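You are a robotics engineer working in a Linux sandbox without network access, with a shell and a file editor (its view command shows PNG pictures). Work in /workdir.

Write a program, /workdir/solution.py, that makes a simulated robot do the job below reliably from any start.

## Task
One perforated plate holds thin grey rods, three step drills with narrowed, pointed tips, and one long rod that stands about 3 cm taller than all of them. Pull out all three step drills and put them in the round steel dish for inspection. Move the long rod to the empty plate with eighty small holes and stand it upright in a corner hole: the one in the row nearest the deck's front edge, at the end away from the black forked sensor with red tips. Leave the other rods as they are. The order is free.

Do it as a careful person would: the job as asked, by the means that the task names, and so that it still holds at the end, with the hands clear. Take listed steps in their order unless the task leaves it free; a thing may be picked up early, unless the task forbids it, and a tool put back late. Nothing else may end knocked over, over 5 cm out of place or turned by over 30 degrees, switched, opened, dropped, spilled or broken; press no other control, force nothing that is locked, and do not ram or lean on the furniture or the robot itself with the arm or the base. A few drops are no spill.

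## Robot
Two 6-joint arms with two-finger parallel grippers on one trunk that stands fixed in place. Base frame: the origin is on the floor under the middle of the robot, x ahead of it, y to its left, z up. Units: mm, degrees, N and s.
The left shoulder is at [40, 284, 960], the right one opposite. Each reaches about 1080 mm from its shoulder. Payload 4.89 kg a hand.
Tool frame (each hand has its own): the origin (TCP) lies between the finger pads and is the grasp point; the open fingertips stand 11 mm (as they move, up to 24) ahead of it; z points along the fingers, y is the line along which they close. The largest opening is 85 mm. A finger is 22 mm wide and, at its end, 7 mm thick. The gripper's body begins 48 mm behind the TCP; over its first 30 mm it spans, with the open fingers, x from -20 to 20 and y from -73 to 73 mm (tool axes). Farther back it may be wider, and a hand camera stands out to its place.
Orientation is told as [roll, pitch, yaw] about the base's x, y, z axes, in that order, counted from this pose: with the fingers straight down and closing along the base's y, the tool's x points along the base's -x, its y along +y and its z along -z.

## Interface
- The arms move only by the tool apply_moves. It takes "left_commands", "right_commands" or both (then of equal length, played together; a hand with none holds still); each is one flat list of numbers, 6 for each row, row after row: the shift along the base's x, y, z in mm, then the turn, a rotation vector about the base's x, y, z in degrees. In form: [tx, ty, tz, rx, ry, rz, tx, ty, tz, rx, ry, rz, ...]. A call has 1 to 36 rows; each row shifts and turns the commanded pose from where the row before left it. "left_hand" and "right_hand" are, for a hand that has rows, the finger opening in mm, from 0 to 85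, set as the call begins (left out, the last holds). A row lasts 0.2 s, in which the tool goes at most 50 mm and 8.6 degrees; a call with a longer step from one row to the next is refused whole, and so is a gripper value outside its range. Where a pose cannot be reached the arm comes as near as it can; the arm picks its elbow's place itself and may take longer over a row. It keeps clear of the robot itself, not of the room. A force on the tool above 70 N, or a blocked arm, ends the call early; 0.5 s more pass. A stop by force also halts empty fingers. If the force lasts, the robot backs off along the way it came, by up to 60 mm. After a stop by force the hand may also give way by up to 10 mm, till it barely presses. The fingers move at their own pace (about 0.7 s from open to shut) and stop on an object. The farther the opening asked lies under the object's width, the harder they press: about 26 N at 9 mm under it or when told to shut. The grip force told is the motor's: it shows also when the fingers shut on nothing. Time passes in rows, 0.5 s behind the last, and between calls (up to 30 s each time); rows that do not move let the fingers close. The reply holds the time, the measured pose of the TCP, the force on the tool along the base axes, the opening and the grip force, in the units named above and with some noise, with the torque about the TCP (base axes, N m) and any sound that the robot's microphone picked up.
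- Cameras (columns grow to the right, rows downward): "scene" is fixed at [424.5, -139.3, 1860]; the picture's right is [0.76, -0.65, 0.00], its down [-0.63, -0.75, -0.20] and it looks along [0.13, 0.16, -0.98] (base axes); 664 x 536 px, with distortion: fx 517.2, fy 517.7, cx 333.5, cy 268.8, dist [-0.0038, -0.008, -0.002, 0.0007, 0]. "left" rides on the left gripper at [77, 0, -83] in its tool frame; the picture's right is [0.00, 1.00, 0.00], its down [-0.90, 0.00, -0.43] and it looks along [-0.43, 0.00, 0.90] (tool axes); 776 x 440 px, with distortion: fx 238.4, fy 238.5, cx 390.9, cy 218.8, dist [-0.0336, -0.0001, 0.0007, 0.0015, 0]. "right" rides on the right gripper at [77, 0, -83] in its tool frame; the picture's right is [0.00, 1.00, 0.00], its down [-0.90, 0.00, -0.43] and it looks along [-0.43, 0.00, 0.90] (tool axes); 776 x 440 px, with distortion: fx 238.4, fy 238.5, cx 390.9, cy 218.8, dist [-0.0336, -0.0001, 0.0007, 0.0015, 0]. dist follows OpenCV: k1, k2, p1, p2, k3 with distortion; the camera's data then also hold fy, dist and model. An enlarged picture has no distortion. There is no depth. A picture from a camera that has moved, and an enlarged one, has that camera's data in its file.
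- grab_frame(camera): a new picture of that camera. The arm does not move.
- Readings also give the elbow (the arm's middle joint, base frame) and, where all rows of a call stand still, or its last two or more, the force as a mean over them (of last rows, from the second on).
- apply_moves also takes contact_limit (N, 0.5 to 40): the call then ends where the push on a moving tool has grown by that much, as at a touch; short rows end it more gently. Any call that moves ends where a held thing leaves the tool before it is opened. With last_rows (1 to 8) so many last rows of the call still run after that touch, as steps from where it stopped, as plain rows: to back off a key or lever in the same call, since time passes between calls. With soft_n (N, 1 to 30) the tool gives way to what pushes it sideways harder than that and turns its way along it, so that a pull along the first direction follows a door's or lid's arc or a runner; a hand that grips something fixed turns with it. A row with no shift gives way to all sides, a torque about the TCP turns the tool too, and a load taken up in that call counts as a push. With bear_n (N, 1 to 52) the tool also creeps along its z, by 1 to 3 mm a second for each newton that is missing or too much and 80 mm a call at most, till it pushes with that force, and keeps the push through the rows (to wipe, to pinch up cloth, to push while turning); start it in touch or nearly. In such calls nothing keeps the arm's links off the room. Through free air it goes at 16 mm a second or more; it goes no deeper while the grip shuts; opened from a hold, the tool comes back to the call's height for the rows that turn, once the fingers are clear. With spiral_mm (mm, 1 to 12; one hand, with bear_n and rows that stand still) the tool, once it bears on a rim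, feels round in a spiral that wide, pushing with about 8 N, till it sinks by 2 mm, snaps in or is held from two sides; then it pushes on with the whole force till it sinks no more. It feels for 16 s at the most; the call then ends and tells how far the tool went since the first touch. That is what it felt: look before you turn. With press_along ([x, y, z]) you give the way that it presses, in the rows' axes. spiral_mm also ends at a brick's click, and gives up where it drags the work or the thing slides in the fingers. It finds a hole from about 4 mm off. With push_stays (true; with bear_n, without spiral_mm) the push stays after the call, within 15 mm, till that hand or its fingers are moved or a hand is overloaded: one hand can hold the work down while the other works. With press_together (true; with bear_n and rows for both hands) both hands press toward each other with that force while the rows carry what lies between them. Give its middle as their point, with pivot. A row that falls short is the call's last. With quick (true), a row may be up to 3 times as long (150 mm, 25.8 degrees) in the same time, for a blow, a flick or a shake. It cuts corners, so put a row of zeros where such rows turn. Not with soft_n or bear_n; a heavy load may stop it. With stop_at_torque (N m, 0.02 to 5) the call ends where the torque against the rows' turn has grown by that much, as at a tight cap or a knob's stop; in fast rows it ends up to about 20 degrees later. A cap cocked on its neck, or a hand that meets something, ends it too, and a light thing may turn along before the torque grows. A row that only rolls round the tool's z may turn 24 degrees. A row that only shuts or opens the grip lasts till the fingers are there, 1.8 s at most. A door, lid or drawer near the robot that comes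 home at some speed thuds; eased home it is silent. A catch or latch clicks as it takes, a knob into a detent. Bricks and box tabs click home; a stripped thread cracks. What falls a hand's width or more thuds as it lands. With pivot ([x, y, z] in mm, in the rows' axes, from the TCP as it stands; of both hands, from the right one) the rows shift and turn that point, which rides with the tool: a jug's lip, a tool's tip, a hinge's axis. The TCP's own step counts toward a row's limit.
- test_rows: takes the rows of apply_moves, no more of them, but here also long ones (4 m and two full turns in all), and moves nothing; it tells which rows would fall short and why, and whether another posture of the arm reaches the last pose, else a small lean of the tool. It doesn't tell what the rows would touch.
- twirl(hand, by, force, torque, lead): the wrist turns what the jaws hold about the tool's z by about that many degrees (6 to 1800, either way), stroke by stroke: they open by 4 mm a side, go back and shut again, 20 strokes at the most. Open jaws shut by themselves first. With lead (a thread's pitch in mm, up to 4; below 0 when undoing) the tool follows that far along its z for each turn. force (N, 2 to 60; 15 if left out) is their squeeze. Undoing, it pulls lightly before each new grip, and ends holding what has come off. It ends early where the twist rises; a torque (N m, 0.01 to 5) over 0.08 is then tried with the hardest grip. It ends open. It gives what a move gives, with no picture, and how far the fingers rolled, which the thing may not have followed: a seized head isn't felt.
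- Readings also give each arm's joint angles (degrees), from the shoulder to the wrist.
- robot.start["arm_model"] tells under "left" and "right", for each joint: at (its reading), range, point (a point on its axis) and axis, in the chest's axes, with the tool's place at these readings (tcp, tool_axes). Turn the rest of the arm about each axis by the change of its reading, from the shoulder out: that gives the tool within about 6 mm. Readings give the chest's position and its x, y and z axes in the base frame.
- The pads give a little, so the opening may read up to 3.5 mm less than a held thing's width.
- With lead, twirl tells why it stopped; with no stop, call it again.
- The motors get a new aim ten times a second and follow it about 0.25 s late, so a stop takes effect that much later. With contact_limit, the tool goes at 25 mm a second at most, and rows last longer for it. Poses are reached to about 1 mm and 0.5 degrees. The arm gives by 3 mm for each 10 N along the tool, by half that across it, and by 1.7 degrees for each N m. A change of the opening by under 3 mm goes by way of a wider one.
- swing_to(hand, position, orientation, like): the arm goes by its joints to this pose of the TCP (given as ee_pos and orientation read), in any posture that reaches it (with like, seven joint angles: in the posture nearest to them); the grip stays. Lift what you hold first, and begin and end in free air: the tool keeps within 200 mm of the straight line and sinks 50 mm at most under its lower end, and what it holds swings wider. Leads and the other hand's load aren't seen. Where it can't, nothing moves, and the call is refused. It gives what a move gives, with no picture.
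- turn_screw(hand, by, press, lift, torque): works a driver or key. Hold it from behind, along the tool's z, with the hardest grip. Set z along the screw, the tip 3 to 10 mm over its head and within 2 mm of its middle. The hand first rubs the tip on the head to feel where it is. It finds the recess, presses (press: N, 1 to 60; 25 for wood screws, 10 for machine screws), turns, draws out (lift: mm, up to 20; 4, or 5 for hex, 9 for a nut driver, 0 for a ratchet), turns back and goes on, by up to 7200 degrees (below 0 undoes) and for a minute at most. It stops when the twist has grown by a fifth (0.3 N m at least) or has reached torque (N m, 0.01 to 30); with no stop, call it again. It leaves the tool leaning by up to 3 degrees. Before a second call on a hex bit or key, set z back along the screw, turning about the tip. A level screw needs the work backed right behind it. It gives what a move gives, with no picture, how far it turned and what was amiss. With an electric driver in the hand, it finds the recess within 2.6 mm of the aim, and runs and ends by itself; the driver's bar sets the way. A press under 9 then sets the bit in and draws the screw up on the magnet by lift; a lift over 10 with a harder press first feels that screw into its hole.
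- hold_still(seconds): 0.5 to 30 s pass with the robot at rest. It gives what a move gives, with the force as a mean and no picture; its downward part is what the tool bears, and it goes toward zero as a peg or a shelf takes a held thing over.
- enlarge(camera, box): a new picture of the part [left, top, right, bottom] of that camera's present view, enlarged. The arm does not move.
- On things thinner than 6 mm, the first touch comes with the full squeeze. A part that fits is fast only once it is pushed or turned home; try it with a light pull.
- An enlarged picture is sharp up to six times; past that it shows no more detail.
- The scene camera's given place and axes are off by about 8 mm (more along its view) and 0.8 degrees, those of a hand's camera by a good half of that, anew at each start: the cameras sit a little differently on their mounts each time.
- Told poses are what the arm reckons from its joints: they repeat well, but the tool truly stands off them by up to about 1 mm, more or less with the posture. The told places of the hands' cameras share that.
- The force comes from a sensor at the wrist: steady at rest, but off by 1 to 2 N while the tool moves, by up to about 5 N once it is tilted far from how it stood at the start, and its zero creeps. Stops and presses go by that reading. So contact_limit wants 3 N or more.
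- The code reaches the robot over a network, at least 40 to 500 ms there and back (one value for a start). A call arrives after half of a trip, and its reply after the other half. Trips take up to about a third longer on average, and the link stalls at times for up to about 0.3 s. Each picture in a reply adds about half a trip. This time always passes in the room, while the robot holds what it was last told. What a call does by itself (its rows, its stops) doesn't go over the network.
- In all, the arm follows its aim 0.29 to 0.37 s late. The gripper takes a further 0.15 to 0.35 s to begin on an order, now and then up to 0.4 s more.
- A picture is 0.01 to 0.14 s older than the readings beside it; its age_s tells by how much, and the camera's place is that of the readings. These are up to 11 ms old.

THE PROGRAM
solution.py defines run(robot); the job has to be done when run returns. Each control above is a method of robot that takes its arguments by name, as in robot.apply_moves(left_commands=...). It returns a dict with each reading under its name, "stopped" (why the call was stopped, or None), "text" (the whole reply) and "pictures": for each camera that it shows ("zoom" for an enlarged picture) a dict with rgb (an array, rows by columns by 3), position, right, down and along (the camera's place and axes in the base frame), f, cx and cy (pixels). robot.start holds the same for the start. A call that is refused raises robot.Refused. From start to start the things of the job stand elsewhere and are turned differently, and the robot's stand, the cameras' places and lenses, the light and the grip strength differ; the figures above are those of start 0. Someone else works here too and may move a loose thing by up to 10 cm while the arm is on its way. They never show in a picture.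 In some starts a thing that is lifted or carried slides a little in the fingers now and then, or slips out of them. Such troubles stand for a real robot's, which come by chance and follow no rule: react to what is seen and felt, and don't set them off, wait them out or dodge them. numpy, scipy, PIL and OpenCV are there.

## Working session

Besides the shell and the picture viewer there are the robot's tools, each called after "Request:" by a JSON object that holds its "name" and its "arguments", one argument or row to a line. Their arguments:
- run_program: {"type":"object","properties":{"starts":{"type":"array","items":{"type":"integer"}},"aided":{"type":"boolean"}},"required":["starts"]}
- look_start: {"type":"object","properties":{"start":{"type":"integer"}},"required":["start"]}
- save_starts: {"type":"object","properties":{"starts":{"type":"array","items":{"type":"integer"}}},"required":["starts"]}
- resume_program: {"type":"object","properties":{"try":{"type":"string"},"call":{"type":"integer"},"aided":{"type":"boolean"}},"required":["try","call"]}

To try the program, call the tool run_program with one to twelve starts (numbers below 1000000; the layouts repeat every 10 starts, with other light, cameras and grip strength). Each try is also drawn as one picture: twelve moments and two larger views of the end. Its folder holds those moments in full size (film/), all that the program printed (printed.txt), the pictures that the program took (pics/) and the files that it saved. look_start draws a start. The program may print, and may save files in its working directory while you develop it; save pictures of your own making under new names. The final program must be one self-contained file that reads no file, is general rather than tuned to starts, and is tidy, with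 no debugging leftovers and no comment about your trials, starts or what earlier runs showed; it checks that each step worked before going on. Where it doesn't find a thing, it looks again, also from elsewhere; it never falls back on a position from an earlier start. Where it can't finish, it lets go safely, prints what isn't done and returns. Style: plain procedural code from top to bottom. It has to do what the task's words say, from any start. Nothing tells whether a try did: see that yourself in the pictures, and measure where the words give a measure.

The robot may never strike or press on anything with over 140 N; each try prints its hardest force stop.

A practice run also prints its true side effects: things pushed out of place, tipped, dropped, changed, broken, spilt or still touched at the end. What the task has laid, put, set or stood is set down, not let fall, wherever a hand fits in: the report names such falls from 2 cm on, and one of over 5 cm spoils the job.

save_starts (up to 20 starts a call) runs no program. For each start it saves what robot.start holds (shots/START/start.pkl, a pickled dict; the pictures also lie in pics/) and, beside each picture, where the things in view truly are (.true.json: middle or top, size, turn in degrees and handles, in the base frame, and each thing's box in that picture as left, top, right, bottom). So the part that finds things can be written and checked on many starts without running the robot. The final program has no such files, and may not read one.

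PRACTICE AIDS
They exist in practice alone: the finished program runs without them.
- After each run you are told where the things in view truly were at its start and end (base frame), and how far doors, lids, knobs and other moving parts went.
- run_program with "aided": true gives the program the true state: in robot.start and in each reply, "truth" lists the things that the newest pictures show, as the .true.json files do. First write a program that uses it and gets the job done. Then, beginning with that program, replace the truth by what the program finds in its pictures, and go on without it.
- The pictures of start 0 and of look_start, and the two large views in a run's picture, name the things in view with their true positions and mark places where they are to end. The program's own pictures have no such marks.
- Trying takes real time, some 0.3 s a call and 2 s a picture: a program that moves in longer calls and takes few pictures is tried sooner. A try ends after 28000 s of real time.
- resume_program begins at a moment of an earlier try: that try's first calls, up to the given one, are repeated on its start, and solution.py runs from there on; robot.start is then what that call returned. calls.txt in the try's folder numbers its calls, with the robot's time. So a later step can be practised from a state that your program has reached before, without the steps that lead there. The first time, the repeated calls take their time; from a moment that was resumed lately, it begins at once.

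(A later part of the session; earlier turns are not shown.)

View /tmp/m.png

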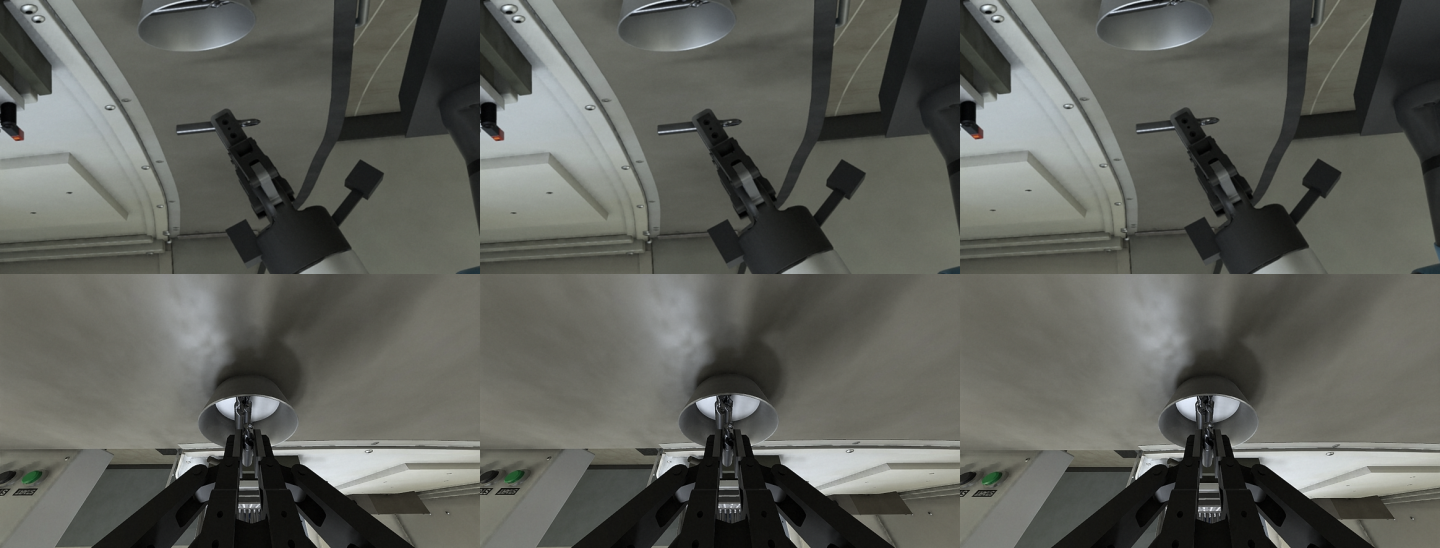

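```bash
cd /workdir; cmp solution.py dev/v_final1.py && echo same1; cmp dev/main.py dev/v_final1.py && echo same2; wc solution.py; sed -n 1,420p solution.py
```

```text
same1
same2
 1033  6079 47752 solution.py
"""Put the three step drills in the dish and stand the long rod in the empty plate's corner hole.

The left hand does the work with a slanting side grip. The right hand waits aside, and its camera
sees how each piece sits in the fingers. Both cameras are calibrated on the empty plate's holes.
A stance is [x, y, z, yaw, tilt] of a hand; a plate is [x, y, z, yaw] of the middle of its top.
Lengths are in mm and angles in degrees.
"""
from collections import Counter
from functools import lru_cache
from itertools import product
from types import SimpleNamespace

import cv2
import numpy as np
from scipy.optimize import least_squares, minimize
from scipy.spatial.transform import Rotation

UP = np.array([0.0, 0.0, 1.0])
CIRCLE = np.array([(np.cos(angle), np.sin(angle), 0.0) for angle in np.arange(32) * np.pi / 16])
BALL = np.array([np.divide(way, np.linalg.norm(way)) for way in product((-1, 0, 1), repeat=3) if any(way)])
DRILL, ROD, THIN = "step drill", "long rod", "thin rod"
LENGTH = {DRILL: 82.0, ROD: 118.0, THIN: 85.0}
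RADIUS = 5.5
DRILL_COUNT = 3

PITCH = np.array([17.4, 17.2])
GRID = np.array([(row - 3.5, column - 4.5) for row in range(8) for column in range(10)])
HOLE_RADIUS, HOLE_DEPTH = 6.0, 25.0
RAIL_LEVEL, DECK_LEVEL = -28.0, -90.0  # from the plates' tops; the table is level with the deck
DISH_RIM, DISH_FLOOR, DISH_HEIGHT = 50.5, 40.5, 41.0

# The machine round the empty plate, x along the rail: x, y, half length, half width, top.
FURNITURE = [
    (0, 0, 2000, 2000, DECK_LEVEL),  # deck and table
    (350, 0, 447, 108, RAIL_LEVEL),  # rail
    (350, 118, 465, 10, -40),  # beam beside the rail
    (-20, 130, 56, 15, -22), (-70, 165, 6, 28, -22), (30, 165, 6, 28, -22),  # forked sensor
    (-128, 30, 14, 100, -65),  # handle
    (-152, 300, 10, 430, -80),  # front edge of the deck
    (450, 0, 76, 96, 0), (680, 0, 80, 96, 75),  # further plates
    (-85, 87, 8, 8, -4), (88, -84, 8, 8, -4), (141, 85, 8, 8, -4), (366, 85, 8, 8, -4),  # stops
    (-115, -140, 30, 18, 62), (-25, -178, 60, 26, 62), (280, -222, 245, 24, 62),  # clear guard
]
# The way of a carried piece, over bare deck and round the sensor: x, y.
LANE = [(255, 185), (120, 190), (20, 255), (-150, 255)]

# Views of a plate as yaw, tilt and distance; views of the deck and the table as x, y, yaw and tilt.
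NEAR_VIEWS = [(-195, -5, 260), (-115, 15, 260), (-60, 42, 280)]
FAR_VIEWS = [(-80, 45, 280), (-35, 45, 280), (-45, 27, 285)]
WIDE_VIEWS = [(-290, -160, -180, 10), (-290, 110, -180, 15), (-290, 380, -180, 15),
              (-20, 230, -90, 25), (260, 230, -70, 35)]
# High stances of the left and the right hand for a first look round.
LOOKOUTS = [((700, 230, 1200, -180, 0), (360, -540, 1180, 250, -45)),
            ((620, -80, 1220, -180, 10), (360, -640, 1180, 250, -45)),
            ((560, 380, 1220, -90, 25), (360, -640, 1180, 250, -45))]

OPEN, AJAR, SHUT = 85.0, 24.0, 0.0
FINGERTIP, PAD_HALF_WIDTH = 24.0, 11.0
LONGEST_SLIDE = 50.0
MOST_STEPS = 60


class Trouble(Exception):
    """A step did not go as meant."""


# ---------------------------------------------------------------- geometry

def unit(vector):
    return vector / (np.linalg.norm(vector, axis=-1, keepdims=True) + 1e-9)


def turn(yaw):
    return Rotation.from_rotvec(UP * yaw, degrees=True).as_matrix()


def tool_axes(yaw, tilt):
    """Fingers lean by tilt toward yaw, on which side the camera is; they close level."""
    ahead = np.array([np.cos(np.radians(yaw)), np.sin(np.radians(yaw)), 0.0])
    sin, cos = np.sin(np.radians(tilt)), np.cos(np.radians(tilt))
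    return np.array([ahead * cos + UP * sin, [ahead[1], -ahead[0], 0.0], ahead * sin - UP * cos]).T


def stance_with(tool_point, place, yaw, tilt):
    """The stance that brings a point of the tool frame to a place."""
    return np.r_[place - tool_axes(yaw, tilt) @ tool_point, yaw, tilt]


def shifted(stance, shift):
    return stance + np.r_[shift, 0.0, 0.0]


def holes(plate, grid=GRID):
    return np.c_[grid * PITCH, np.zeros(len(grid))] @ turn(plate[3]).T + plate[:3]


def on_deck(job, x, y, z):
    return job.empty[:3] + job.deck_axes @ [x, y, z]


def upright_piece(kind, hole):
    middle = hole + UP * (LENGTH[kind] / 2 - HOLE_DEPTH)
    return SimpleNamespace(kind=kind, middle=middle, axis=-UP, hole=hole)


def foot_of(piece):
    return piece.middle + piece.axis * LENGTH[piece.kind] / 2


def spine_of(piece, count=15):
    half = LENGTH[piece.kind] / 2
    return piece.middle + np.linspace(-half, half, count)[:, None] * piece.axis


def outline_of(piece):
    """Points that enclose a piece with a little to spare."""
    return np.concatenate([end + (RADIUS + 2.5) * BALL for end in spine_of(piece, 2)])


def heading_of(axis):
    return np.degrees(np.arctan2(axis[1], axis[0]))


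def slant_of(held):
    """The hand's tilt at which the held piece is upright."""
    return np.degrees(np.arctan2(-held.axis[0], held.axis[2]))


@lru_cache
def gripper_parts(gap):
    """Points of the hand's convex parts in the tool frame."""
    inner, back, wide = gap / 2, 13 * (gap / OPEN) ** 2, 66 + 9 * gap / OPEN
    # Each part lies between two cross sections: z, least x, most x, least y, most y.
    sections = [
        ((24 - back, -11, 11, inner, inner + 7), (-14 - back, -11, 11, inner, inner + 7)),
        ((14 - back, -8, 8, inner + 7, inner + 13), (-20 - back, -11, 11, inner, inner + 15)),
        ((-18 - back, -15, 15, inner, inner + 30), (-56, -22, 22, 0, wide)),
        ((-56, -22, 22, 0, wide), (-90, -22, 22, 0, wide)),
        ((-78, -40, 40, 0, 36), (-150, -42, 42, 0, 36)),
        ((-150, -46, 46, 0, 22), (-295, -52, 52, 0, 24)),
        ((-150, -30, 30, 22, 42), (-295, -34, 34, 24, 47)),
        ((-72, -54, -30, 0, 22), (-125, -54, -30, 0, 22)),
        ((-70, 45, 110, 0, 22), (-125, 45, 115, 0, 22)),
    ]
    along, across, out = np.mgrid[0:1:9j, 0:1:7j, 0:1:5j].reshape(3, -1)
    parts = []
    for front, rear in sections:
        z, x0, x1, y0, y1 = np.outer(front, 1 - along) + np.outer(rear, along)
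        points = np.c_[x0 + (x1 - x0) * across, y0 + (y1 - y0) * out, z]
        parts += [points, points * [1, -1, 1]]
    return parts


def obstacles(job, but=None):
    """Upright blocks in the deck's frame: x, y, half length, half width, top, rounding."""
    def block(top, half_length, half_width, rounding):
        x, y, z = (top - job.empty[:3]) @ job.deck_axes
        return x, y, half_length, half_width, z, rounding

    blocks = [(*fixed, 0) for fixed in FURNITURE]
    blocks += [block(plate[:3], 76, 96, 0) for plate in (job.empty, job.full)]
    for piece in job.pieces + job.staying:
        if piece is not but and piece.hole is not None:
            blocks.append(block(spine_of(piece)[0], 0, 0, RADIUS))
        elif piece is not but:
            blocks += [block(point + RADIUS * UP, 0, 0, RADIUS) for point in spine_of(piece)]
    blocks += [block(point, 0, 0, 3) for point in job.dish + DISH_RIM * CIRCLE + DISH_HEIGHT * UP]
    return np.array(blocks, float)


def wrist_underside(job, stance):
    """The lowest points of the left wrist's housings; None if the stance is not in easy reach."""
    joints = np.array(job.robot.start["arm_model"]["left"]["point"]) + job.now["chest position"]
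    sideways, hand, wrist = 134.0, 242.0, 100.0
    axes = tool_axes(*stance[3:])
    centre = stance[:3] - hand * axes[:, 2] - joints[0]
    out = np.hypot(*centre[:2])
    if out < (300 if stance[4] > 45 else 200):
        return None
    bearing = np.arctan2(centre[1], centre[0]) + np.arcsin(sideways / out)
    normal = np.array([-np.sin(bearing), np.cos(bearing), 0.0])
    link = unit(np.cross(axes[:, 2], normal))
    forearm_end = centre - wrist * link + sideways * normal
    roll = unwrapped(np.degrees(np.arctan2(-link @ axes[:, 1], -link @ axes[:, 0])),
                     stance[3] + 180 - np.degrees(bearing))
    if not 135 < np.linalg.norm(forearm_end) < 815 or abs(normal @ axes[:, 2]) > 0.955 or abs(roll) > 172:
        return None
    return joints[0] + forearm_end - np.outer([-50, 0, 60, 120, 180], normal) - 65 * UP


def in_reach(job, stance):
    return wrist_underside(job, stance) is not None


def clearance(job, stance, tool_points, blocks):
    """The room between the left hand and the blocks, up to 10 mm; room above a block counts threefold."""
    wrist = wrist_underside(job, stance)
    if wrist is None:
        return -np.inf
    points = np.r_[tool_points @ tool_axes(*stance[3:]).T + stance[:3], wrist]
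    points = (points - job.empty[:3]) @ job.deck_axes
    least, most = points.min(0), points.max(0)
    apart = np.abs(blocks[:, :2] - np.clip(blocks[:, :2], least[:2], most[:2])) - blocks[:, 2:4]
    close = blocks[(apart.max(1) < 16) & (blocks[:, 4] + 4 > least[2])]
    room = 10.0
    for x, y, half_length, half_width, top, rounding in close:
        low = points[points[:, 2] < top + 4]
        if len(low):
            off = np.abs(low[:, :2] - [x, y]) - [half_length, half_width]
            beside = np.hypot(*np.maximum(off, 0).T) + np.minimum(off.max(1), 0) - rounding
            room = min(room, np.maximum(beside, 3 * (low[:, 2] - top)).min())
    return room


def unwrapped(angle, near):
    return near + (angle - near + 180) % 360 - 180


# ---------------------------------------------------------------- moving

def pose_of(readings, hand="left"):
    lean = Rotation.from_euler("xyz", readings[hand + "_orientation"], degrees=True)
    return np.array(readings[hand + "_ee_pos"]), lean.as_matrix() * [-1, 1, -1]


def stance_of(job, hand="left"):
    place, axes = pose_of(job.now, hand)
    joints = job.now[hand + "_joint angles"]
    wound = (joints[6] - joints[0] - 180) * (1 if hand == "left" else -1)
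    yaw = unwrapped(np.degrees(np.arctan2(axes[0, 1], -axes[1, 1])), wound)
    return np.r_[place, yaw, np.degrees(np.arctan2(axes[2, 0], -axes[2, 2]))]


def steps_along(stances, step):
    steps = []
    for start, end in zip(stances, stances[1:]):
        change = np.subtract(end, start)
        count = int(np.ceil(max(np.linalg.norm(change[:3]) / step, np.linalg.norm(change[3:]) / 7.5)))
        steps += [start + change * (i + 1) / count for i in range(count)]
    return steps + [np.array(stances[-1], float)]


def play(job, hand, rows, **options):
    """Run rows; tells why they stopped, and raises if a held piece has gone."""
    reply = job.robot.apply_moves(**{hand + "_commands": np.ravel(rows).tolist()}, **options)
    job.now.update(reply)
    if job.held and job.now["left_finger_gap"] < 3:
        kind, job.held = job.held.kind, None
        raise Trouble(f"the {kind} slipped out of the fingers")
    return reply["stopped"]


def move(job, stances, hand="left", step=45.0, gap=None, touch=None):
    """Go through the stances. With touch (N), stop at a contact and tell whether there was one."""
    options = {} if gap is None else {hand + "_hand": gap}
    if touch:
        options["contact_limit"] = touch
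    steps = steps_along([stance_of(job, hand), *stances], step)
    for _ in range(len(steps) // 36 + 3):
        place, axes = pose_of(job.now, hand)
        rows = []
        for stance in steps[:36]:
            spin = Rotation.from_matrix(tool_axes(*stance[3:]) @ axes.T).as_rotvec(degrees=True)
            spin *= 8.5 / max(8.5, np.linalg.norm(spin))
            shift = (stance[:3] - place) * 49 / max(49, np.linalg.norm(stance[:3] - place))
            rows.append(np.r_[shift, spin])
            place, axes = place + shift, Rotation.from_rotvec(spin, degrees=True).as_matrix() @ axes
        stopped = play(job, hand, rows, **options)
        if stopped and "left the tool" in stopped:
            reached = np.linalg.norm(np.array(steps[:36]) - stance_of(job, hand), axis=1).argmin()
            steps = steps[reached:]
        elif stopped and touch:
            return True
        elif stopped:
            raise Trouble(stopped)
        elif len(steps) > 36:
            steps = steps[36:]
        else:
            break
    if np.linalg.norm(stance_of(job, hand) - stances[-1]) > 12:
        raise Trouble(f"the {hand} hand fell short of its aim")
    return False


def set_fingers(job, gap):
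    play(job, "left", np.zeros((4, 6)), left_hand=gap)
    return job.now["left_finger_gap"]


def rise(job, height, step=20.0):
    move(job, [shifted(stance_of(job), height * UP)], step=step)


def travel(job, goal, routes=(), gap=None):
    """Take the left hand to a stance by the lowest way that is clear, even if its load has slid.
    The routes, each a list of stances to pass, are tried before the straight way and detours."""
    here, blocks = stance_of(job), obstacles(job)
    points = np.concatenate(gripper_parts(max(job.now["left_finger_gap"], gap or 0)))[::2]
    if job.held:
        points = np.r_[points, spine_of(job.held), spine_of(job.held) + LONGEST_SLIDE * job.held.axis]
    roomy = on_deck(job, -60, 240, 60)
    detours = [[np.r_[spot, here[3:]], np.r_[spot, goal[3:]]] for spot in (here[:3], goal[:3], roomy)]
    for middle, level in product((*routes, (), *detours), job.empty[2] + np.r_[-100, -30:220:20]):
        way = [shifted(stance, max(level - stance[2], 0) * UP) for stance in (here, *middle, goal)]
        if all(clearance(job, shifted(step, -8 * UP), points, blocks) > 8 for step in steps_along(way, 12)):
            move(job, [*way, goal], gap=gap)
            return
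    raise Trouble("there is no clear way for the hand")


# ---------------------------------------------------------------- pictures

def project(picture, points, mount=None):
    """Pixels of points; mount is the camera's shift and turn from its told place."""
    mount = picture.mount if mount is None else mount
    seen = (points - picture.position) @ picture.axes - mount[:3]
    seen = seen @ Rotation.from_rotvec(mount[3:], degrees=True).as_matrix()
    return picture.centre + picture.f * seen[..., :2] / np.maximum(seen[..., 2:], 1.0)


def sample(image, pixels, outside=np.nan):
    return cv2.remap(image, np.clip(pixels, -9, 9999).astype(np.float32), None, cv2.INTER_LINEAR,
                     borderMode=cv2.BORDER_CONSTANT, borderValue=(outside,) * 3)


def blurred(image, width):
    return cv2.GaussianBlur(image, (0, 0), width)


def as_picture(data, mount):
    rgb = data["rgb"].astype(np.float32)
    return SimpleNamespace(rgb=rgb, grey=rgb.mean(2), position=np.array(data["position"]), mount=mount,
                           axes=np.c_[data["right"], data["down"], data["along"]], f=data["f"],
                           centre=np.array([data["cx"], data["cy"]]))


def in_tool_frame(picture, place, axes):
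    return SimpleNamespace(**{**vars(picture), "position": (picture.position - place) @ axes,
                              "axes": axes.T @ picture.axes})


def hand_camera(job, hand):
    picture = as_picture(job.robot.start["pictures"][hand], job.mounts[hand])
    return in_tool_frame(picture, *pose_of(job.robot.start, hand))


def look(job, camera, target=None, radius=None):
    """An undistorted picture: the whole view, or what lies within radius of a target."""
    size = np.array(job.robot.start["pictures"][camera]["rgb"].shape[1::-1])
    box = np.r_[0, 0, size] if camera == "scene" else np.r_[0.07 * size[0], 0, 0.93 * size[0], size[1]]
    if target is not None:
        place, axes = pose_of(job.now, camera)
        pixels = project(hand_camera(job, camera), (target + radius * BALL - place) @ axes)
        corner = np.clip(pixels.min(0), 0, size - 40)
        box = np.r_[corner, np.clip(pixels.max(0), corner + 40, size)]
    job.now.update(job.robot.enlarge(camera=camera, box=[int(edge) for edge in box]))
    return as_picture(job.now["pictures"]["zoom"], job.mounts[camera])


def view_stance(job, target, yaw, tilt, distance, hand="left"):
    """The stance that has a target in view a little above the picture's middle."""
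    camera = hand_camera(job, hand)
    return stance_with(camera.position + distance * camera.axes @ [0, -0.14, 0.99], target, yaw, tilt)


def level_sheet(middle, half, step):
    ticks = np.arange(-round(half / step), round(half / step) + 1) * step
    x, y = np.meshgrid(ticks, ticks)
    return np.stack([x, y, 0 * x], -1) + middle


def ring_map(picture, sheet, radius, any_edge=False):
    """For each point of a sheet, how well a round edge runs about it: 1 if darker inside."""
    step = sheet[0, 1, 0] - sheet[0, 0, 0]
    flat = blurred(sample(picture.grey, project(picture, sheet)), 0.8)
    slope = np.gradient(flat, axis=1) + 1j * np.gradient(flat, axis=0)
    slope = np.nan_to_num(slope * (np.abs(slope) + 0.02 * (flat + 30)) ** -1)
    reach = int(radius / step + 3)
    y, x = np.mgrid[-reach:reach + 1, -reach:reach + 1]
    weight = np.exp(-(np.hypot(x, y) - radius / step) ** 2)
    power = 2 if any_edge else 1
    ring = weight / weight.sum() * np.exp(1j * power * np.arctan2(y, x))
    return sum(cv2.filter2D(part(slope ** power).astype(np.float32), -1, part(ring).copy(),
                            borderType=cv2.BORDER_CONSTANT) for part in (np.real, np.imag))


# ---------------------------------------------------------------- plates, sensor and dish

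def match_grid(rings, sheet, yaws, scales=(1.0,)):
    """The best place for eighty holes on a ring map: score, plate and the holes' places."""
    step = sheet[0, 1, 0] - sheet[0, 0, 0]
    lenient = 0.3 * rings + 0.7 * cv2.dilate(rings, np.ones((2 * round(1.5 / step) + 1,) * 2, np.uint8))
    reach = int(112 / step)
    matches = []
    for yaw, scale in product(yaws, scales):
        spots = holes(np.array([0, 0, 0, yaw])) * scale
        columns, rows, _ = (np.round(spots / step).astype(int) + reach).T
        comb = np.zeros((2 * reach + 1,) * 2, np.float32)
        comb[rows, columns] = 1 / len(GRID)
        scores = cv2.filter2D(lenient, -1, comb, borderType=cv2.BORDER_CONSTANT)
        _, score, _, (column, row) = cv2.minMaxLoc(scores)
        matches.append((score, np.r_[sheet[row, column], yaw], spots + sheet[row, column]))
    return max(matches, key=lambda match: match[0])


def spot_plate(pictures, near, within, levels=(0,), apart=0):
    """The rough place of the plate whose holes show best, at least apart from near."""
    matches = []
    for picture, level in product(pictures, levels):
        sheet = level_sheet(near + level * UP, within, 1.5)
        rings = ring_map(picture, sheet, HOLE_RADIUS) * (np.linalg.norm(sheet - near, axis=2) >= apart)
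        matches.append(match_grid(rings, sheet, range(-44, 45, 2)))
    score, plate, _ = max(matches, key=lambda match: match[0])
    if score < 0.45:
        raise Trouble("a plate with eighty holes was not found")
    return plate


def ring_peaks(rings, sheet, spots, within):
    """The place and the score of the best ring near each spot."""
```

```bash
cd /workdir; sed -n 420,760p solution.py
```

```text
    """The place and the score of the best ring near each spot."""
    step = sheet[0, 1, 0] - sheet[0, 0, 0]
    reach = round(within / step)
    cells = np.round((spots[:, :2] - sheet[0, 0, :2]) / step).astype(int)
    places, scores = [], []
    for column, row in np.clip(cells, reach, len(sheet) - reach - 1):
        window = np.s_[row - reach:row + reach + 1, column - reach:column + reach + 1]
        scores.append(rings[window].max())
        weight = np.maximum(rings[window] - scores[-1] + 0.15, 0) ** 2
        places.append((sheet[window] * weight[..., None]).sum((0, 1)) / weight.sum())
    return np.array(places), np.array(scores)


def sight_holes(picture, plate):
    """The picture, which holes of a roughly known plate it shows well, and their pixels."""
    sheet = level_sheet(plate[:3], 150, 1.0)
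    rings = ring_map(picture, sheet, HOLE_RADIUS)
    spots = match_grid(rings, sheet, plate[3] + np.arange(-3, 4, 1.5), np.arange(0.92, 1.09, 0.02))[2]
    places, scores = ring_peaks(rings, sheet, spots, 5)
    if np.median(scores) < 0.45:
        raise Trouble("a plate's holes do not show")
    good = scores > 0.8 * np.median(scores)
    pixels = project(picture, places[good])
    fit = least_squares(lambda mount: (project(picture, holes(plate)[good], mount) - pixels).ravel(),
                        picture.mount, loss="soft_l1")
    aligned = SimpleNamespace(**{**vars(picture), "mount": fit.x})
    sheet = level_sheet(plate[:3], 115, 0.5)
    places, scores = ring_peaks(ring_map(aligned, sheet, HOLE_RADIUS), sheet, holes(plate), 2)
    good = scores > 0.9 * np.median(scores)
    return picture, good, project(aligned, places[good])


def adjust(sightings, plate, free_mount=False, free_plate=True):
    """Fit the plate, the camera's mount (changed in place) or both to the holes sighted."""
    mount = sightings[0][0].mount
    values = np.r_[mount, plate]
    free = np.repeat([free_mount, free_plate], [6, 4])

    def misses(guess):
        values[free] = guess
        return np.concatenate([values[:6] * [0.1, 0.1, 0.1, 1, 1, 1]] + [
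            (project(picture, holes(values[6:])[good], values[:6]) - pixels).ravel()
            for picture, good, pixels in sightings])

    fit = least_squares(misses, values[free], loss="soft_l1", x_scale="jac")
    if np.std(misses(fit.x)) > 2:
        raise Trouble("the views of a plate do not agree")
    mount[:] = values[:6]
    return values[6:]


def hole_marks(picture, plate):
    """For each hole: how whole its rim shows, how light the space above it is, and how well a
    flat top shows at the height of a thin rod and of the long rod."""
    spots = holes(plate)
    grey = blurred(picture.grey, 0.7)
    grey /= np.nanmedian(sample(grey, project(picture, holes(plate, GRID + 0.5)[None])))

    def shades(offsets):
        return sample(grey, project(picture, spots[:, None] + offsets), 0.0)

    def flat_top(offset):
        core, edge, around = (shades(radius * CIRCLE + offset) for radius in (2, 4.7, 6.3))
        shade = np.c_[core, edge].mean(1, keepdims=True)
        even = (np.maximum(abs(core - shade), abs(edge - shade)) < 0.08 * shade) & (shade > 0.5)
        return (even & (abs(around - edge) > 0.08 * shade)).mean(1)

    sheet = level_sheet(plate[:3], 115, 0.5)
    rim = ring_peaks(ring_map(picture, sheet, HOLE_RADIUS), sheet, spots, 1.5)[1]
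    across = unit(np.cross(spots - picture.position, UP))[:, None]
    column = [shades(np.outer(np.arange(4, 50), UP) + side * across) for side in np.linspace(-2.5, 2.5, 5)]
    marks = [rim / np.median(rim), np.percentile(np.median(column, 0), 85, axis=1)]
    for kind, lean in ((THIN, 2), (ROD, 4)):
        leans = product(np.arange(-lean, lean + 0.1, 0.5), repeat=2)
        marks.append(np.max([flat_top([x, y, LENGTH[kind] - HOLE_DEPTH]) for x, y in leans], 0))
    return marks


def standing_pieces(pictures, plate):
    """What stands in a plate, from several views of it. Drills are dark and have no flat top."""
    rim, column, thin_top, long_top = np.stack([hole_marks(picture, plate) for picture in pictures], 1)
    taken = rim.max(0) < 0.93
    tallness = taken * long_top.mean(0)
    pieces = []
    for index in np.flatnonzero(taken):
        if tallness[index] > 0.45 and index == tallness.argmax():
            kind = ROD
        elif column[:, index].max() < 0.58 and np.median(thin_top[:, index]) < 0.45:
            kind = DRILL
        else:
            kind = THIN
        pieces.append(upright_piece(kind, holes(plate)[index]))
    return pieces


def sensor_side(job, pictures):
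    """Toward which end of the empty plate the sensor's red tips lie: 1, -1 or 0 if not seen."""
    sheet = level_sheet(job.empty[:3] + RAIL_LEVEL * UP, 230, 1.5)
    along = (sheet - job.empty[:3]) @ turn(job.empty[3])[:, 1]
    votes = 0
    for picture in pictures:
        red, green, blue = np.moveaxis(sample(picture.rgb, project(picture, sheet), 0.0), -1, 0)
        votes += np.sign(along[(red > 1.6 * np.maximum(green, blue) + 10) & (abs(along) > 100)]).sum()
    return np.sign(votes) if abs(votes) > 20 else 0


def spot_dish(pictures, near, within):
    """The middle of the dish's foot, by its rim and its light floor; None if it does not show."""
    sheet = level_sheet(near, within + 60, 1.0 if within < 200 else 1.5)
    scores = np.max([ring_map(picture, sheet + DISH_HEIGHT * UP, DISH_RIM, any_edge=True)
                     - ring_map(picture, sheet + 2 * UP, DISH_FLOOR) for picture in pictures], 0)
    _, score, _, (column, row) = cv2.minMaxLoc(scores)
    return sheet[row, column].copy() if score > 0.6 else None


def dish_cover(picture, dish):
    """The share of the dish's floor that drills hide from above."""
    sheet = level_sheet(dish + 2 * UP, 33, 0.5)
    floor = sample(picture.grey, project(picture, sheet), 0.0)[np.linalg.norm(sheet - dish, axis=2) < 33]
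    return np.mean(floor < 0.55 * np.percentile(floor, 90))


# ---------------------------------------------------------------- pieces out of their holes

def unlike(first, second):
    """How clearly two colour images differ at each point, from 0 to 1."""
    share = np.abs(first - second).max(-1) / ((first + second).mean(-1) / 2 + 25)
    return np.clip((share - 0.06) / 0.12, 0, 1)


def hidden_by(picture, bodies):
    """An image that is 1 where convex bodies, given by their points, lie in a picture."""
    mask = np.zeros_like(picture.grey)
    for body in bodies:
        body = body[(body - picture.position) @ picture.axes[:, 2] > 20]
        if len(body):
            cv2.fillConvexPoly(mask, cv2.convexHull(project(picture, body).astype(np.int32)), 1)
    return cv2.dilate(mask, np.ones((7, 7), np.uint8))


def exposed_like(rgb, other):
    """A colour image with the brightness of another one of the same view."""
    return rgb * np.median((other + 5) / (rgb + 5), axis=(0, 1))


def best_bar(signs, sheet, length, angles, surround, allowed=1.0):
    """Score, middle and axis of the bar that covers most signs on a sheet; surround weighs those round it."""
    across, down = sheet[0, 1] - sheet[0, 0], sheet[1, 0] - sheet[0, 0]
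    x, y, _ = np.moveaxis(level_sheet(0, length / 2 + 16, np.linalg.norm(across)), -1, 0)
    bars = []
    for cos, sin in zip(np.cos(np.radians(angles)), np.sin(np.radians(angles))):
        outside = np.maximum(abs(x * cos + y * sin) - length / 2, abs(y * cos - x * sin) - RADIUS)
        inner, whole = (np.clip((margin - outside) / 3 + 0.5, 0, 1) for margin in (0, 6))
        pattern = (inner + surround * (whole - inner)) / inner.sum()
        scores = cv2.filter2D(signs.astype(np.float32), -1, pattern, borderType=cv2.BORDER_CONSTANT)
        _, score, _, (column, row) = cv2.minMaxLoc(scores * allowed)
        bars.append((score, sheet[row, column].copy(), unit(across * cos + down * sin)))
    return max(bars, key=lambda bar: bar[0])


def fit_held(first, second, held):
    """The piece between the pads, as what has moved with the hand between two side views."""
    sheet = level_sheet(np.array([0.0, 30.0, 0.0]), 140, 0.7)[..., [0, 2, 1]]
    pixels = [project(picture, sheet) for picture in (first, second)]
    (before, behind_after), (behind_before, after) = (
        [blurred(sample(rgb, place, 0.0), 1.5) for place in pixels]
        for rgb in (exposed_like(first.rgb, second.rgb), second.rgb))
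    moved = np.minimum(unlike(before, behind_before), unlike(after, behind_after))
    stayed = unlike(before, np.clip(before, cv2.erode(after, None), cv2.dilate(after, None)))
    signs = moved * (1 - stayed) - 0.2 * stayed - 0.2
    signs[sample(hidden_by(first, gripper_parts(2 * RADIUS)), pixels[0], 1.0) > 0] = 0
    length = LENGTH[held.kind]
    near_pads = np.linalg.norm(sheet - 10 * UP, axis=2) < length / 2 + 15
    score, middle, axis = best_bar(signs, sheet, length, slant_of(held) + np.arange(10, 171), 0, near_pads)
    if score < 0.05 or np.linalg.norm(np.cross(middle - 10 * UP, axis)) > 22:
        raise Trouble(f"the {held.kind} does not show between the fingers")
    return SimpleNamespace(kind=held.kind, middle=middle, axis=axis)


def changes(job, station, picture):
    """Signs of something new since the station's first picture, but for the hand and known things.
    Sharp changes count most, as soft ones are shadows."""
    rows, columns = np.indices(picture.grey.shape)
    rays = np.dstack([(np.dstack([columns, rows]) - picture.centre) / picture.f, np.ones_like(rows)])
    pixels = project(station.first, picture.position + 300 * rays @ picture.axes.T, np.zeros(6))
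    old = sample(station.first.rgb, np.clip(pixels, 0, [columns.max(), rows.max()]), 0.0)
    old, new = blurred(exposed_like(old, picture.rgb), 1), blurred(picture.rgb, 1)
    changed = unlike(new, np.clip(new, cv2.erode(old, None), cv2.dilate(old, None)))
    ratio = np.log((new.mean(2) + 15) / (old.mean(2) + 15))
    sharp = np.minimum(abs(ratio - blurred(ratio, 1.5)) / 0.14, 1) * cv2.dilate(changed, None)
    place, axes = pose_of(job.now)
    known = [part @ axes.T + place for part in gripper_parts(OPEN)[:8]]
    known += [outline_of(piece) for piece in job.once_standing]
    rim = (DISH_RIM + 2) * CIRCLE
    known += [dish + np.r_[0.8 * rim, rim + DISH_HEIGHT * UP] for dish in (job.first_dish, job.dish)]
    return blurred((0.2 * changed + 0.8 * sharp - 0.1) * (1 - hidden_by(picture, known)), 1)


def resting_piece(kind, support, x, y, heading, pitch):
    """A piece whose lower end rests at the height of a support."""
    axis = turn(heading) @ [np.cos(np.radians(pitch)), 0, np.sin(np.radians(pitch))]
    middle = np.array([x, y, support + RADIUS + abs(axis[2]) * LENGTH[kind] / 2])
    return SimpleNamespace(kind=kind, middle=middle, axis=axis, hole=None)


def evidence(views, piece, least=0.0):
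    """About how many views have signs on a piece and none round it; no sign counts under least."""
    half = LENGTH[piece.kind] / 2
    along, aside = np.meshgrid(np.arange(-half - 11, half + 12, 2), [-9, -7, -4, -2, 0, 2, 4, 7, 9])
    inner = (abs(along) < half) & (abs(aside) < RADIUS)
    total = 0.0
    for picture, signs in views:
        across = unit(np.cross(piece.axis, piece.middle - picture.position))
        points = piece.middle + along[..., None] * piece.axis + aside[..., None] * across
        seen = sample(signs, project(picture, points), 0.0)
        total += np.maximum(seen[inner], least).sum() - 0.7 * np.maximum(seen[~inner], 0).sum()
    return total / inner.sum()


def fit_fallen(job, views, kinds):
    """The lying or leaning piece that explains the signs in several views best; None if none does."""
    def misfit(free, kind, support):
        return -evidence(views, resting_piece(kind, support, *free), least=-1)

    fits = []
    for kind, support, steep in product(kinds, job.empty[2] + np.r_[DECK_LEVEL, RAIL_LEVEL, 0], (0, 25, 55)):
        height = resting_piece(kind, support, 0, 0, 0, steep).middle[2]
        sheet = level_sheet(on_deck(job, 0, 100, height - job.empty[2]), 560, 2.5)
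        summed = sum(np.maximum(sample(signs, project(picture, sheet), 0.0), 0) for picture, signs in views)
        _, (x, y, _), axis = best_bar(summed, sheet, LENGTH[kind], range(0, 180, 6), -0.7)
        for pitch in {-steep, steep}:
            guess = np.array([x, y, heading_of(axis), pitch])
            options = {"initial_simplex": guess + 5 * np.eye(5, 4), "xatol": 0.2, "fatol": 0.01}
            fit = minimize(misfit, guess, (kind, support), "Nelder-Mead", options=options)
            fits.append(resting_piece(kind, support, *fit.x))
    best = max(fits, key=lambda piece: evidence(views, piece))
    return best if evidence(views, best) > 0.85 else None


# ---------------------------------------------------------------- looking round

def visit(job, station):
    """Go to a station; the first time, keep its whole view to tell later what has changed."""
    if station.first is None:
        move(job, [station.stance], gap=OPEN)
        station.first = look(job, "left")
    else:
        travel(job, station.stance, gap=OPEN)


def stations_for(job, views):
    stances = [view_stance(job, *view) for view in views]
    return [SimpleNamespace(stance=stance, first=None) for stance in stances if in_reach(job, stance)]


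def plate_pictures(job, stations, plate):
    if len(stations) < 2:
        raise Trouble("a plate is out of reach")
    pictures = []
    for station in stations:
        visit(job, station)
        pictures.append(look(job, "left", plate[:3] + 20 * UP, 135))
    return pictures


def read_full_plate(job):
    """Find anew where the plate with the rods is; tells what stands in it."""
    pictures = plate_pictures(job, job.far, job.full)
    job.full = adjust([sight_holes(picture, job.full) for picture in pictures], job.full)
    return standing_pieces(pictures, job.full)


def read_empty_plate(job):
    """Find anew where the empty plate is; tells what stands in it."""
    pictures = plate_pictures(job, job.near, job.empty)
    sightings = []
    for picture in pictures:
        sightings.append(sight_holes(picture, job.empty))
        job.empty = adjust(sightings, job.empty, free_mount=not job.once_standing)
    return standing_pieces(pictures, job.empty)


def goal_hole(job):
    return holes(job.empty, GRID[:1] * [1, job.sensor_side])[0]


def survey(job, left_lookout, right_lookout):
    """Find the plates, the sensor, the dish and the pieces, and calibrate the hands' cameras."""
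    job.mounts = {camera: np.zeros(6) for camera in ("left", "right", "scene")}
    move(job, [right_lookout], "right")
    move(job, [left_lookout], gap=OPEN)
    overviews = [look(job, "left"), look(job, "scene")]
    ahead = job.now["chest position"] + np.array([750.0, 0.0, -70.0])
    job.empty = spot_plate(overviews, ahead, 450, levels=(-40, -20, 0, 20, 40))
    job.deck_axes = turn(job.empty[3])
    move(job, [np.r_[on_deck(job, -320, -540, 270), right_lookout[3:]]], "right")

    job.near = stations_for(job, [(job.empty[:3], *view) for view in NEAR_VIEWS])
    if len(read_empty_plate(job)) > 3:
        raise Trouble("the empty plate was not found")
    right_view = look(job, "right", job.empty[:3], 130)
    adjust([sight_holes(right_view, job.empty)], job.empty, free_mount=True, free_plate=False)
    job.sensor_side = sensor_side(job, [station.first for station in job.near])
    if not job.sensor_side:
        raise Trouble("the forked sensor was not found")

    job.wide = stations_for(job, [(on_deck(job, x, y, DECK_LEVEL), *lean, 360) for x, y, *lean in WIDE_VIEWS])
    for station in job.wide:
        visit(job, station)
    overviews += [station.first for station in job.wide]
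    job.dish = job.first_dish = spot_dish(overviews, on_deck(job, -250, 100, DECK_LEVEL), 480)
    if job.dish is None:
        raise Trouble("the dish was not found")

    job.full = spot_plate(overviews + [job.near[-1].first], job.empty[:3], 400, apart=125)
    job.deck_axes = turn((job.empty[3] + job.full[3]) / 2)
    job.far = stations_for(job, [(job.full[:3] + 20 * UP, *view) for view in FAR_VIEWS])
    standing = read_full_plate(job)
    job.deck_axes = turn((job.empty[3] + job.full[3]) / 2)
    job.staying = [piece for piece in standing if piece.kind == THIN]
    job.pieces = [piece for piece in standing if piece.kind != THIN]
    if sorted(piece.kind for piece in job.pieces) != sorted(job.to_do):
        raise Trouble("three step drills and one long rod were not made out")
    job.once_standing = list(job.pieces)


def missing(job):
    return Counter(job.to_do) - Counter(piece.kind for piece in job.pieces)


def take_stock(job, standing):
    """Tick off the long rod if it stands in its hole; other missing pieces are to be picked again."""
    for piece in standing:
        if piece.kind not in missing(job):
            continue
        job.once_standing.append(piece)
        if piece.kind == ROD and np.linalg.norm(piece.hole - goal_hole(job)) < 5:
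            job.to_do.remove(ROD)
            job.staying.append(piece)
        else:
            job.pieces.append(piece)
```

```bash
cd /workdir; sed -n 760,1040p solution.py
```

```text
            job.pieces.append(piece)


def find_dish(job):
    """Look for the dish where it last was; tells whether the left camera saw it still there."""
    for camera, within in (("left", 140), ("right", 140), ("scene", 480)):
        dish = spot_dish([look(job, camera)], job.dish, within)
        if dish is not None:
            moved, job.dish = np.linalg.norm(dish - job.dish), dish
            return camera == "left" and moved < 10
    raise Trouble("the dish was not found")


def check_dish(job):
    """Look into the dish from above, and tick off a drill if it holds one more than before."""
    for _ in range(3):
        travel(job, view_stance(job, job.dish, -180, 15, 250), gap=OPEN)
        if find_dish(job):
            break
    cover = dish_cover(look(job, "left", job.dish, 70), job.dish)
    if DRILL in missing(job) and cover > job.cover + 0.04:
        job.to_do.remove(DRILL)
    job.cover = cover


def search(job):
    """Look for pieces that are not accounted for: in the holes, in the dish, then all round."""
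    job.searches += 1
    standing = read_full_plate(job)
    job.pieces = []
    take_stock(job, standing)
    if missing(job):
        take_stock(job, read_empty_plate(job))
    if missing(job):
        check_dish(job)
    if not missing(job):
        return
    views = []
    for station in job.wide + job.far + job.near[::-1]:
        visit(job, station)
        picture = look(job, "left")
        views.append((picture, changes(job, station, picture)))
    while missing(job):
        piece = fit_fallen(job, views, missing(job))
        if piece is None:
            raise Trouble("a lost piece was not found")
        job.pieces.append(piece)
        views = [(picture, signs * (1 - hidden_by(picture, [outline_of(piece)]))) for picture, signs in views]


# ---------------------------------------------------------------- handling

def back_off(job):
    """Lift the left hand clear of the work, as far as its reach allows."""
    here = stance_of(job)
    heights = np.arange(0, job.empty[2] + 160 - here[2], 10)
    rise(job, max([0] + [height for height in heights if in_reach(job, shifted(here, [3, 0, height]))]))


def grips(piece):
    """Ways to take a piece. Deep grips near its middle that suit its later use have most merit,
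    and a fallen piece goes before standing ones."""
    if abs(piece.axis[2]) > 0.97:
        turns, tilts, alongs = [(yaw, 0) for yaw in range(-180, 1, 3)], range(50, 71, 5), (8, 12)
    else:
        turns = product(heading_of(piece.axis) + np.arange(-360, 181, 180), (0, -15, 15, -30, 30))
        tilts, alongs = range(-45, 56, 5), (0, -10, 10, -20, 20, -30, 30)
    # The bite is how far the fingertips reach past the piece's axis.
    bites = (18 if piece.kind == ROD else 14, 11.5, 9.5, 7, 4.5)
    for (yaw, skew), tilt, along, bite in product(turns, tilts, alongs, bites):
        axis = piece.axis @ tool_axes(yaw, tilt)
        sense = -np.sign(axis[0])
        if abs(axis[0]) > 0.55:
            line = UP * (FINGERTIP - (bite - PAD_HALF_WIDTH * abs(axis[2])) / abs(axis[0]))
            line = line + np.linspace(-PAD_HALF_WIDTH, PAD_HALF_WIDTH, 23)[:, None] * axis / axis[0]
            pinch = line[line[:, 2] < FINGERTIP].mean(0)
            held = SimpleNamespace(kind=piece.kind, middle=pinch + along * sense * axis, axis=sense * axis)
            stance = stance_with(pinch, piece.middle - along * sense * piece.axis, yaw + skew, tilt)
            merit = 20 * (piece.hole is None) + 3 * np.sqrt(bite) - 0.1 * abs(along) - 0.1 * abs(skew)
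            merit -= 0.03 * abs(yaw + 60) if tilt > 45 else 0.005 * abs(yaw + 180)
            merit -= 0.03 * abs(slant_of(held) - (65 if piece.kind == ROD else 90))
            merit -= 5 * (piece.kind == ROD and (slant_of(held) > 76 or along < -10))
            gap = AJAR + abs(skew) / 2
            yield SimpleNamespace(piece=piece, stance=stance, gap=gap, held=held, merit=merit)


def plan_grip(job):
    """The best of all grips that leave room for the hand, with open and with shut fingers; or None."""
    blocks = {id(piece): obstacles(job, but=piece) for piece in job.pieces}
    shut_fingers = np.concatenate(gripper_parts(2 * RADIUS)[:4])
    spares = ([8, 0, 125, 0, 0], [0, 0, 0, 8, 0], [0, 0, 0, -8, -5])
    candidates = [grip for piece in job.pieces for grip in grips(piece)]
    best, best_merit = None, -np.inf
    for grip in sorted(candidates, key=lambda grip: -grip.merit):
        if grip.merit + 4.5 < best_merit:
            break
        stance, others = grip.stance, blocks[id(grip.piece)]
        room = 2.5 + clearance(job, stance, shut_fingers, others)
        if room > 1.5 and in_reach(job, shifted(stance, [1, 0, 120])):
            room = min(room, clearance(job, stance, np.concatenate(gripper_parts(grip.gap)), others))
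            strained = not all(in_reach(job, stance + spare) for spare in spares)
            failures = sum(np.linalg.norm(stance[:3] - place) < 7 for place in job.failed_grips)
            merit = grip.merit + min(room, 4) + 0.05 * room - 2 * strained - 3 * failures
            if room > 1.5 and merit > best_merit:
                best, best_merit = grip, merit
    return best


def pick(job):
    """Take up the piece that is easiest to get at."""
    grip = plan_grip(job)
    if grip is None:
        job.staying += job.pieces
        job.pieces = []
        raise Trouble("the fingers cannot get at what is left")
    piece, stance, gap = grip.piece, grip.stance, grip.gap
    travel(job, shifted(stance, 110 * UP), gap=gap)
    job.pieces = [other for other in job.pieces if other is not piece]
    job.searches = 0
    job.failed_grips.append(stance[:3])
    if move(job, [stance if piece.hole is not None else shifted(stance, -4 * UP)], step=4, touch=5):
        if stance_of(job)[2] > stance[2] + 4:
            raise Trouble(f"the hand met something on its way to the {piece.kind}")
        rise(job, 1)
    if not 5.5 < set_fingers(job, SHUT) < 13:
        set_fingers(job, gap)
        raise Trouble(f"the fingers did not shut on the {piece.kind}")
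    job.held = grip.held
    if move(job, [shifted(stance_of(job), 35 * UP)], step=5, touch=15):
        release(job)
        raise Trouble(f"the {piece.kind} is stuck")
    rise(job, 70)
    job.failed_grips.pop()


def release(job):
    job.held = None
    set_fingers(job, 20)
    rise(job, 100)


def measure_held(job):
    """See from the side how the piece sits in the fingers."""
    here = stance_of(job)
    aside = tool_axes(*here[3:]) @ np.cross(job.held.axis, [0, 1, 0])
    pictures = []
    for stance in (shifted(here, 25 * aside), here):
        move(job, [stance])
        pictures.append(in_tool_frame(look(job, "right", here[:3], 140), *pose_of(job.now)))
    job.held = fit_held(*pictures, job.held)


def level_stance(job, place):
    """The stance that has the held piece about level, its middle over a place, its lowest point as high."""
    tilt = np.clip(slant_of(job.held) - 90, -25, 25)
    round_dish = [job.dish + [x, y, 20] for x, y in product((-30, 30), (-120, 0, 120))]
    yaw = max((-180, -25, -40, -55),
              key=lambda yaw: sum(in_reach(job, np.r_[spot, yaw, tilt]) for spot in round_dish))
    dip = abs(tool_axes(yaw, tilt)[2] @ job.held.axis) * LENGTH[job.held.kind] / 2 + RADIUS
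    return stance_with(job.held.middle, place + dip * UP, yaw, tilt)


def seat_stance(job):
    """A clear stance that has the held rod at the bottom of the goal hole, or None."""
    points, blocks = np.concatenate(gripper_parts(AJAR)), obstacles(job)
    for yaw in (-35, -50, -65, -90, -135, -180):
        seat = stance_with(foot_of(job.held), goal_hole(job) - HOLE_DEPTH * UP, yaw, slant_of(job.held))
        if clearance(job, seat, points, blocks) > 8:
            return seat
    return None


def put_in_dish(job):
    """Carry the held drill over the bare deck, turn it level by the dish and lower it until it touches."""
    here = stance_of(job)
    far_out = (here[:3] - job.empty[:3]) @ job.deck_axes[:, 0]
    lane = [here[:3]] + [on_deck(job, x, y, 0) for x, y in LANE if x < far_out + 60]
    side = 1 if lane[-1][1] > job.dish[1] else -1
    beside = level_stance(job, job.dish + [0, 130 * side, DISH_HEIGHT + 45])
    spots = lane[1:-1] + list(np.linspace(lane[-1], beside[:3], 4))
    route = [np.r_[spot[:2], max(here[2] - 30 * i, beside[2]), here[3:]] for i, spot in enumerate(spots)]
    travel(job, beside, [route[:count] for count in range(len(route), 0, -1)])
    measure_held(job)
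    for _ in range(4):
        over_dish = level_stance(job, job.dish + (DISH_HEIGHT + 16) * UP)
        if abs(over_dish[3] - stance_of(job)[3]) > 5:
            travel(job, shifted(over_dish, 20 * UP))
        move(job, [over_dish], step=25)
        if find_dish(job):
            break
    else:
        raise Trouble("the dish does not show from above")
    # Each drill comes down a little to its own side; one that meets the rim is tried further along.
    berth = (-5, 5, 0)[job.to_do.count(DRILL) - 1]
    for along in (0, 6, -6, 12, -12):
        floor = level_stance(job, job.dish + turn(over_dish[3]) @ [along, berth, 0])
        move(job, [shifted(floor, (DISH_HEIGHT + 14) * UP)])
        move(job, [floor], step=2.5, touch=4)
        if stance_of(job)[2] < floor[2] + DISH_HEIGHT - 7:
            break
        rise(job, 14)
    else:
        raise Trouble("the step drill did not go into the dish")
    release(job)
    check_dish(job)


def stand_rod(job):
    """Feel the held rod into its hole, down to the bottom; if the grip does not allow it, lay it aside."""
    seat = seat_stance(job)
    if seat is not None:
        travel(job, shifted(seat, (HOLE_DEPTH + LONGEST_SLIDE + 20) * UP))
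        measure_held(job)
        seat = seat_stance(job)
    if seat is None:
        lay_aside(job)
        return
    move(job, [shifted(seat, (HOLE_DEPTH + 40) * UP)], step=15)
    move(job, [shifted(seat, -2 * UP)], step=3, touch=4)
    if abs(stance_of(job)[2] - seat[2] - HOLE_DEPTH) < 20:
        play(job, "left", np.zeros((5, 6)), bear_n=6, spiral_mm=5, press_along=[0, 0, -1])
    if stance_of(job)[2] > seat[2] + 8:
        raise Trouble("the long rod did not go into its hole")
    release(job)
    back_off(job)
    take_stock(job, read_empty_plate(job))


def lay_aside(job):
    """Lay the held piece on the bare deck."""
    spot = on_deck(job, -40, 290, DECK_LEVEL)
    travel(job, level_stance(job, spot + 70 * UP))
    move(job, [level_stance(job, spot)], step=3, touch=4)
    release(job)


def attempt(job, step, *arguments):
    """Run a step; tells whether it went as meant, and prints why if not."""
    try:
        step(job, *arguments)
    except (Trouble, job.robot.Refused) as trouble:
        print(f"{step.__name__}: {trouble}")
        return False
    return True


def run(robot):
    job = SimpleNamespace(robot=robot, now=dict(robot.start), to_do=[ROD] + [DRILL] * DRILL_COUNT, held=None,
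                          pieces=[], staying=[], once_standing=[], failed_grips=[], cover=0.03, searches=0)
    if any(attempt(job, survey, *lookouts) for lookouts in LOOKOUTS):
        troubles = 0
        for _ in range(MOST_STEPS):
            if job.held and troubles > 3:
                step = lay_aside
            elif job.held:
                step = stand_rod if job.held.kind == ROD else put_in_dish
            elif missing(job) and job.searches < 2:
                step = search
            elif job.pieces:
                step = pick
            else:
                break
            troubles = 0 if attempt(job, step) else troubles + 1
            if troubles or not job.held:
                attempt(job, back_off)
            if troubles > 6:
                break
        if job.held:
            attempt(job, lay_aside)
            attempt(job, back_off)
    for kind in job.to_do:
        print(f"Not done: one {kind} is not in", "its hole." if kind == ROD else "the dish.")
    if not job.to_do:
        print("Done: the three step drills lie in the dish and the long rod stands in its hole.")
```

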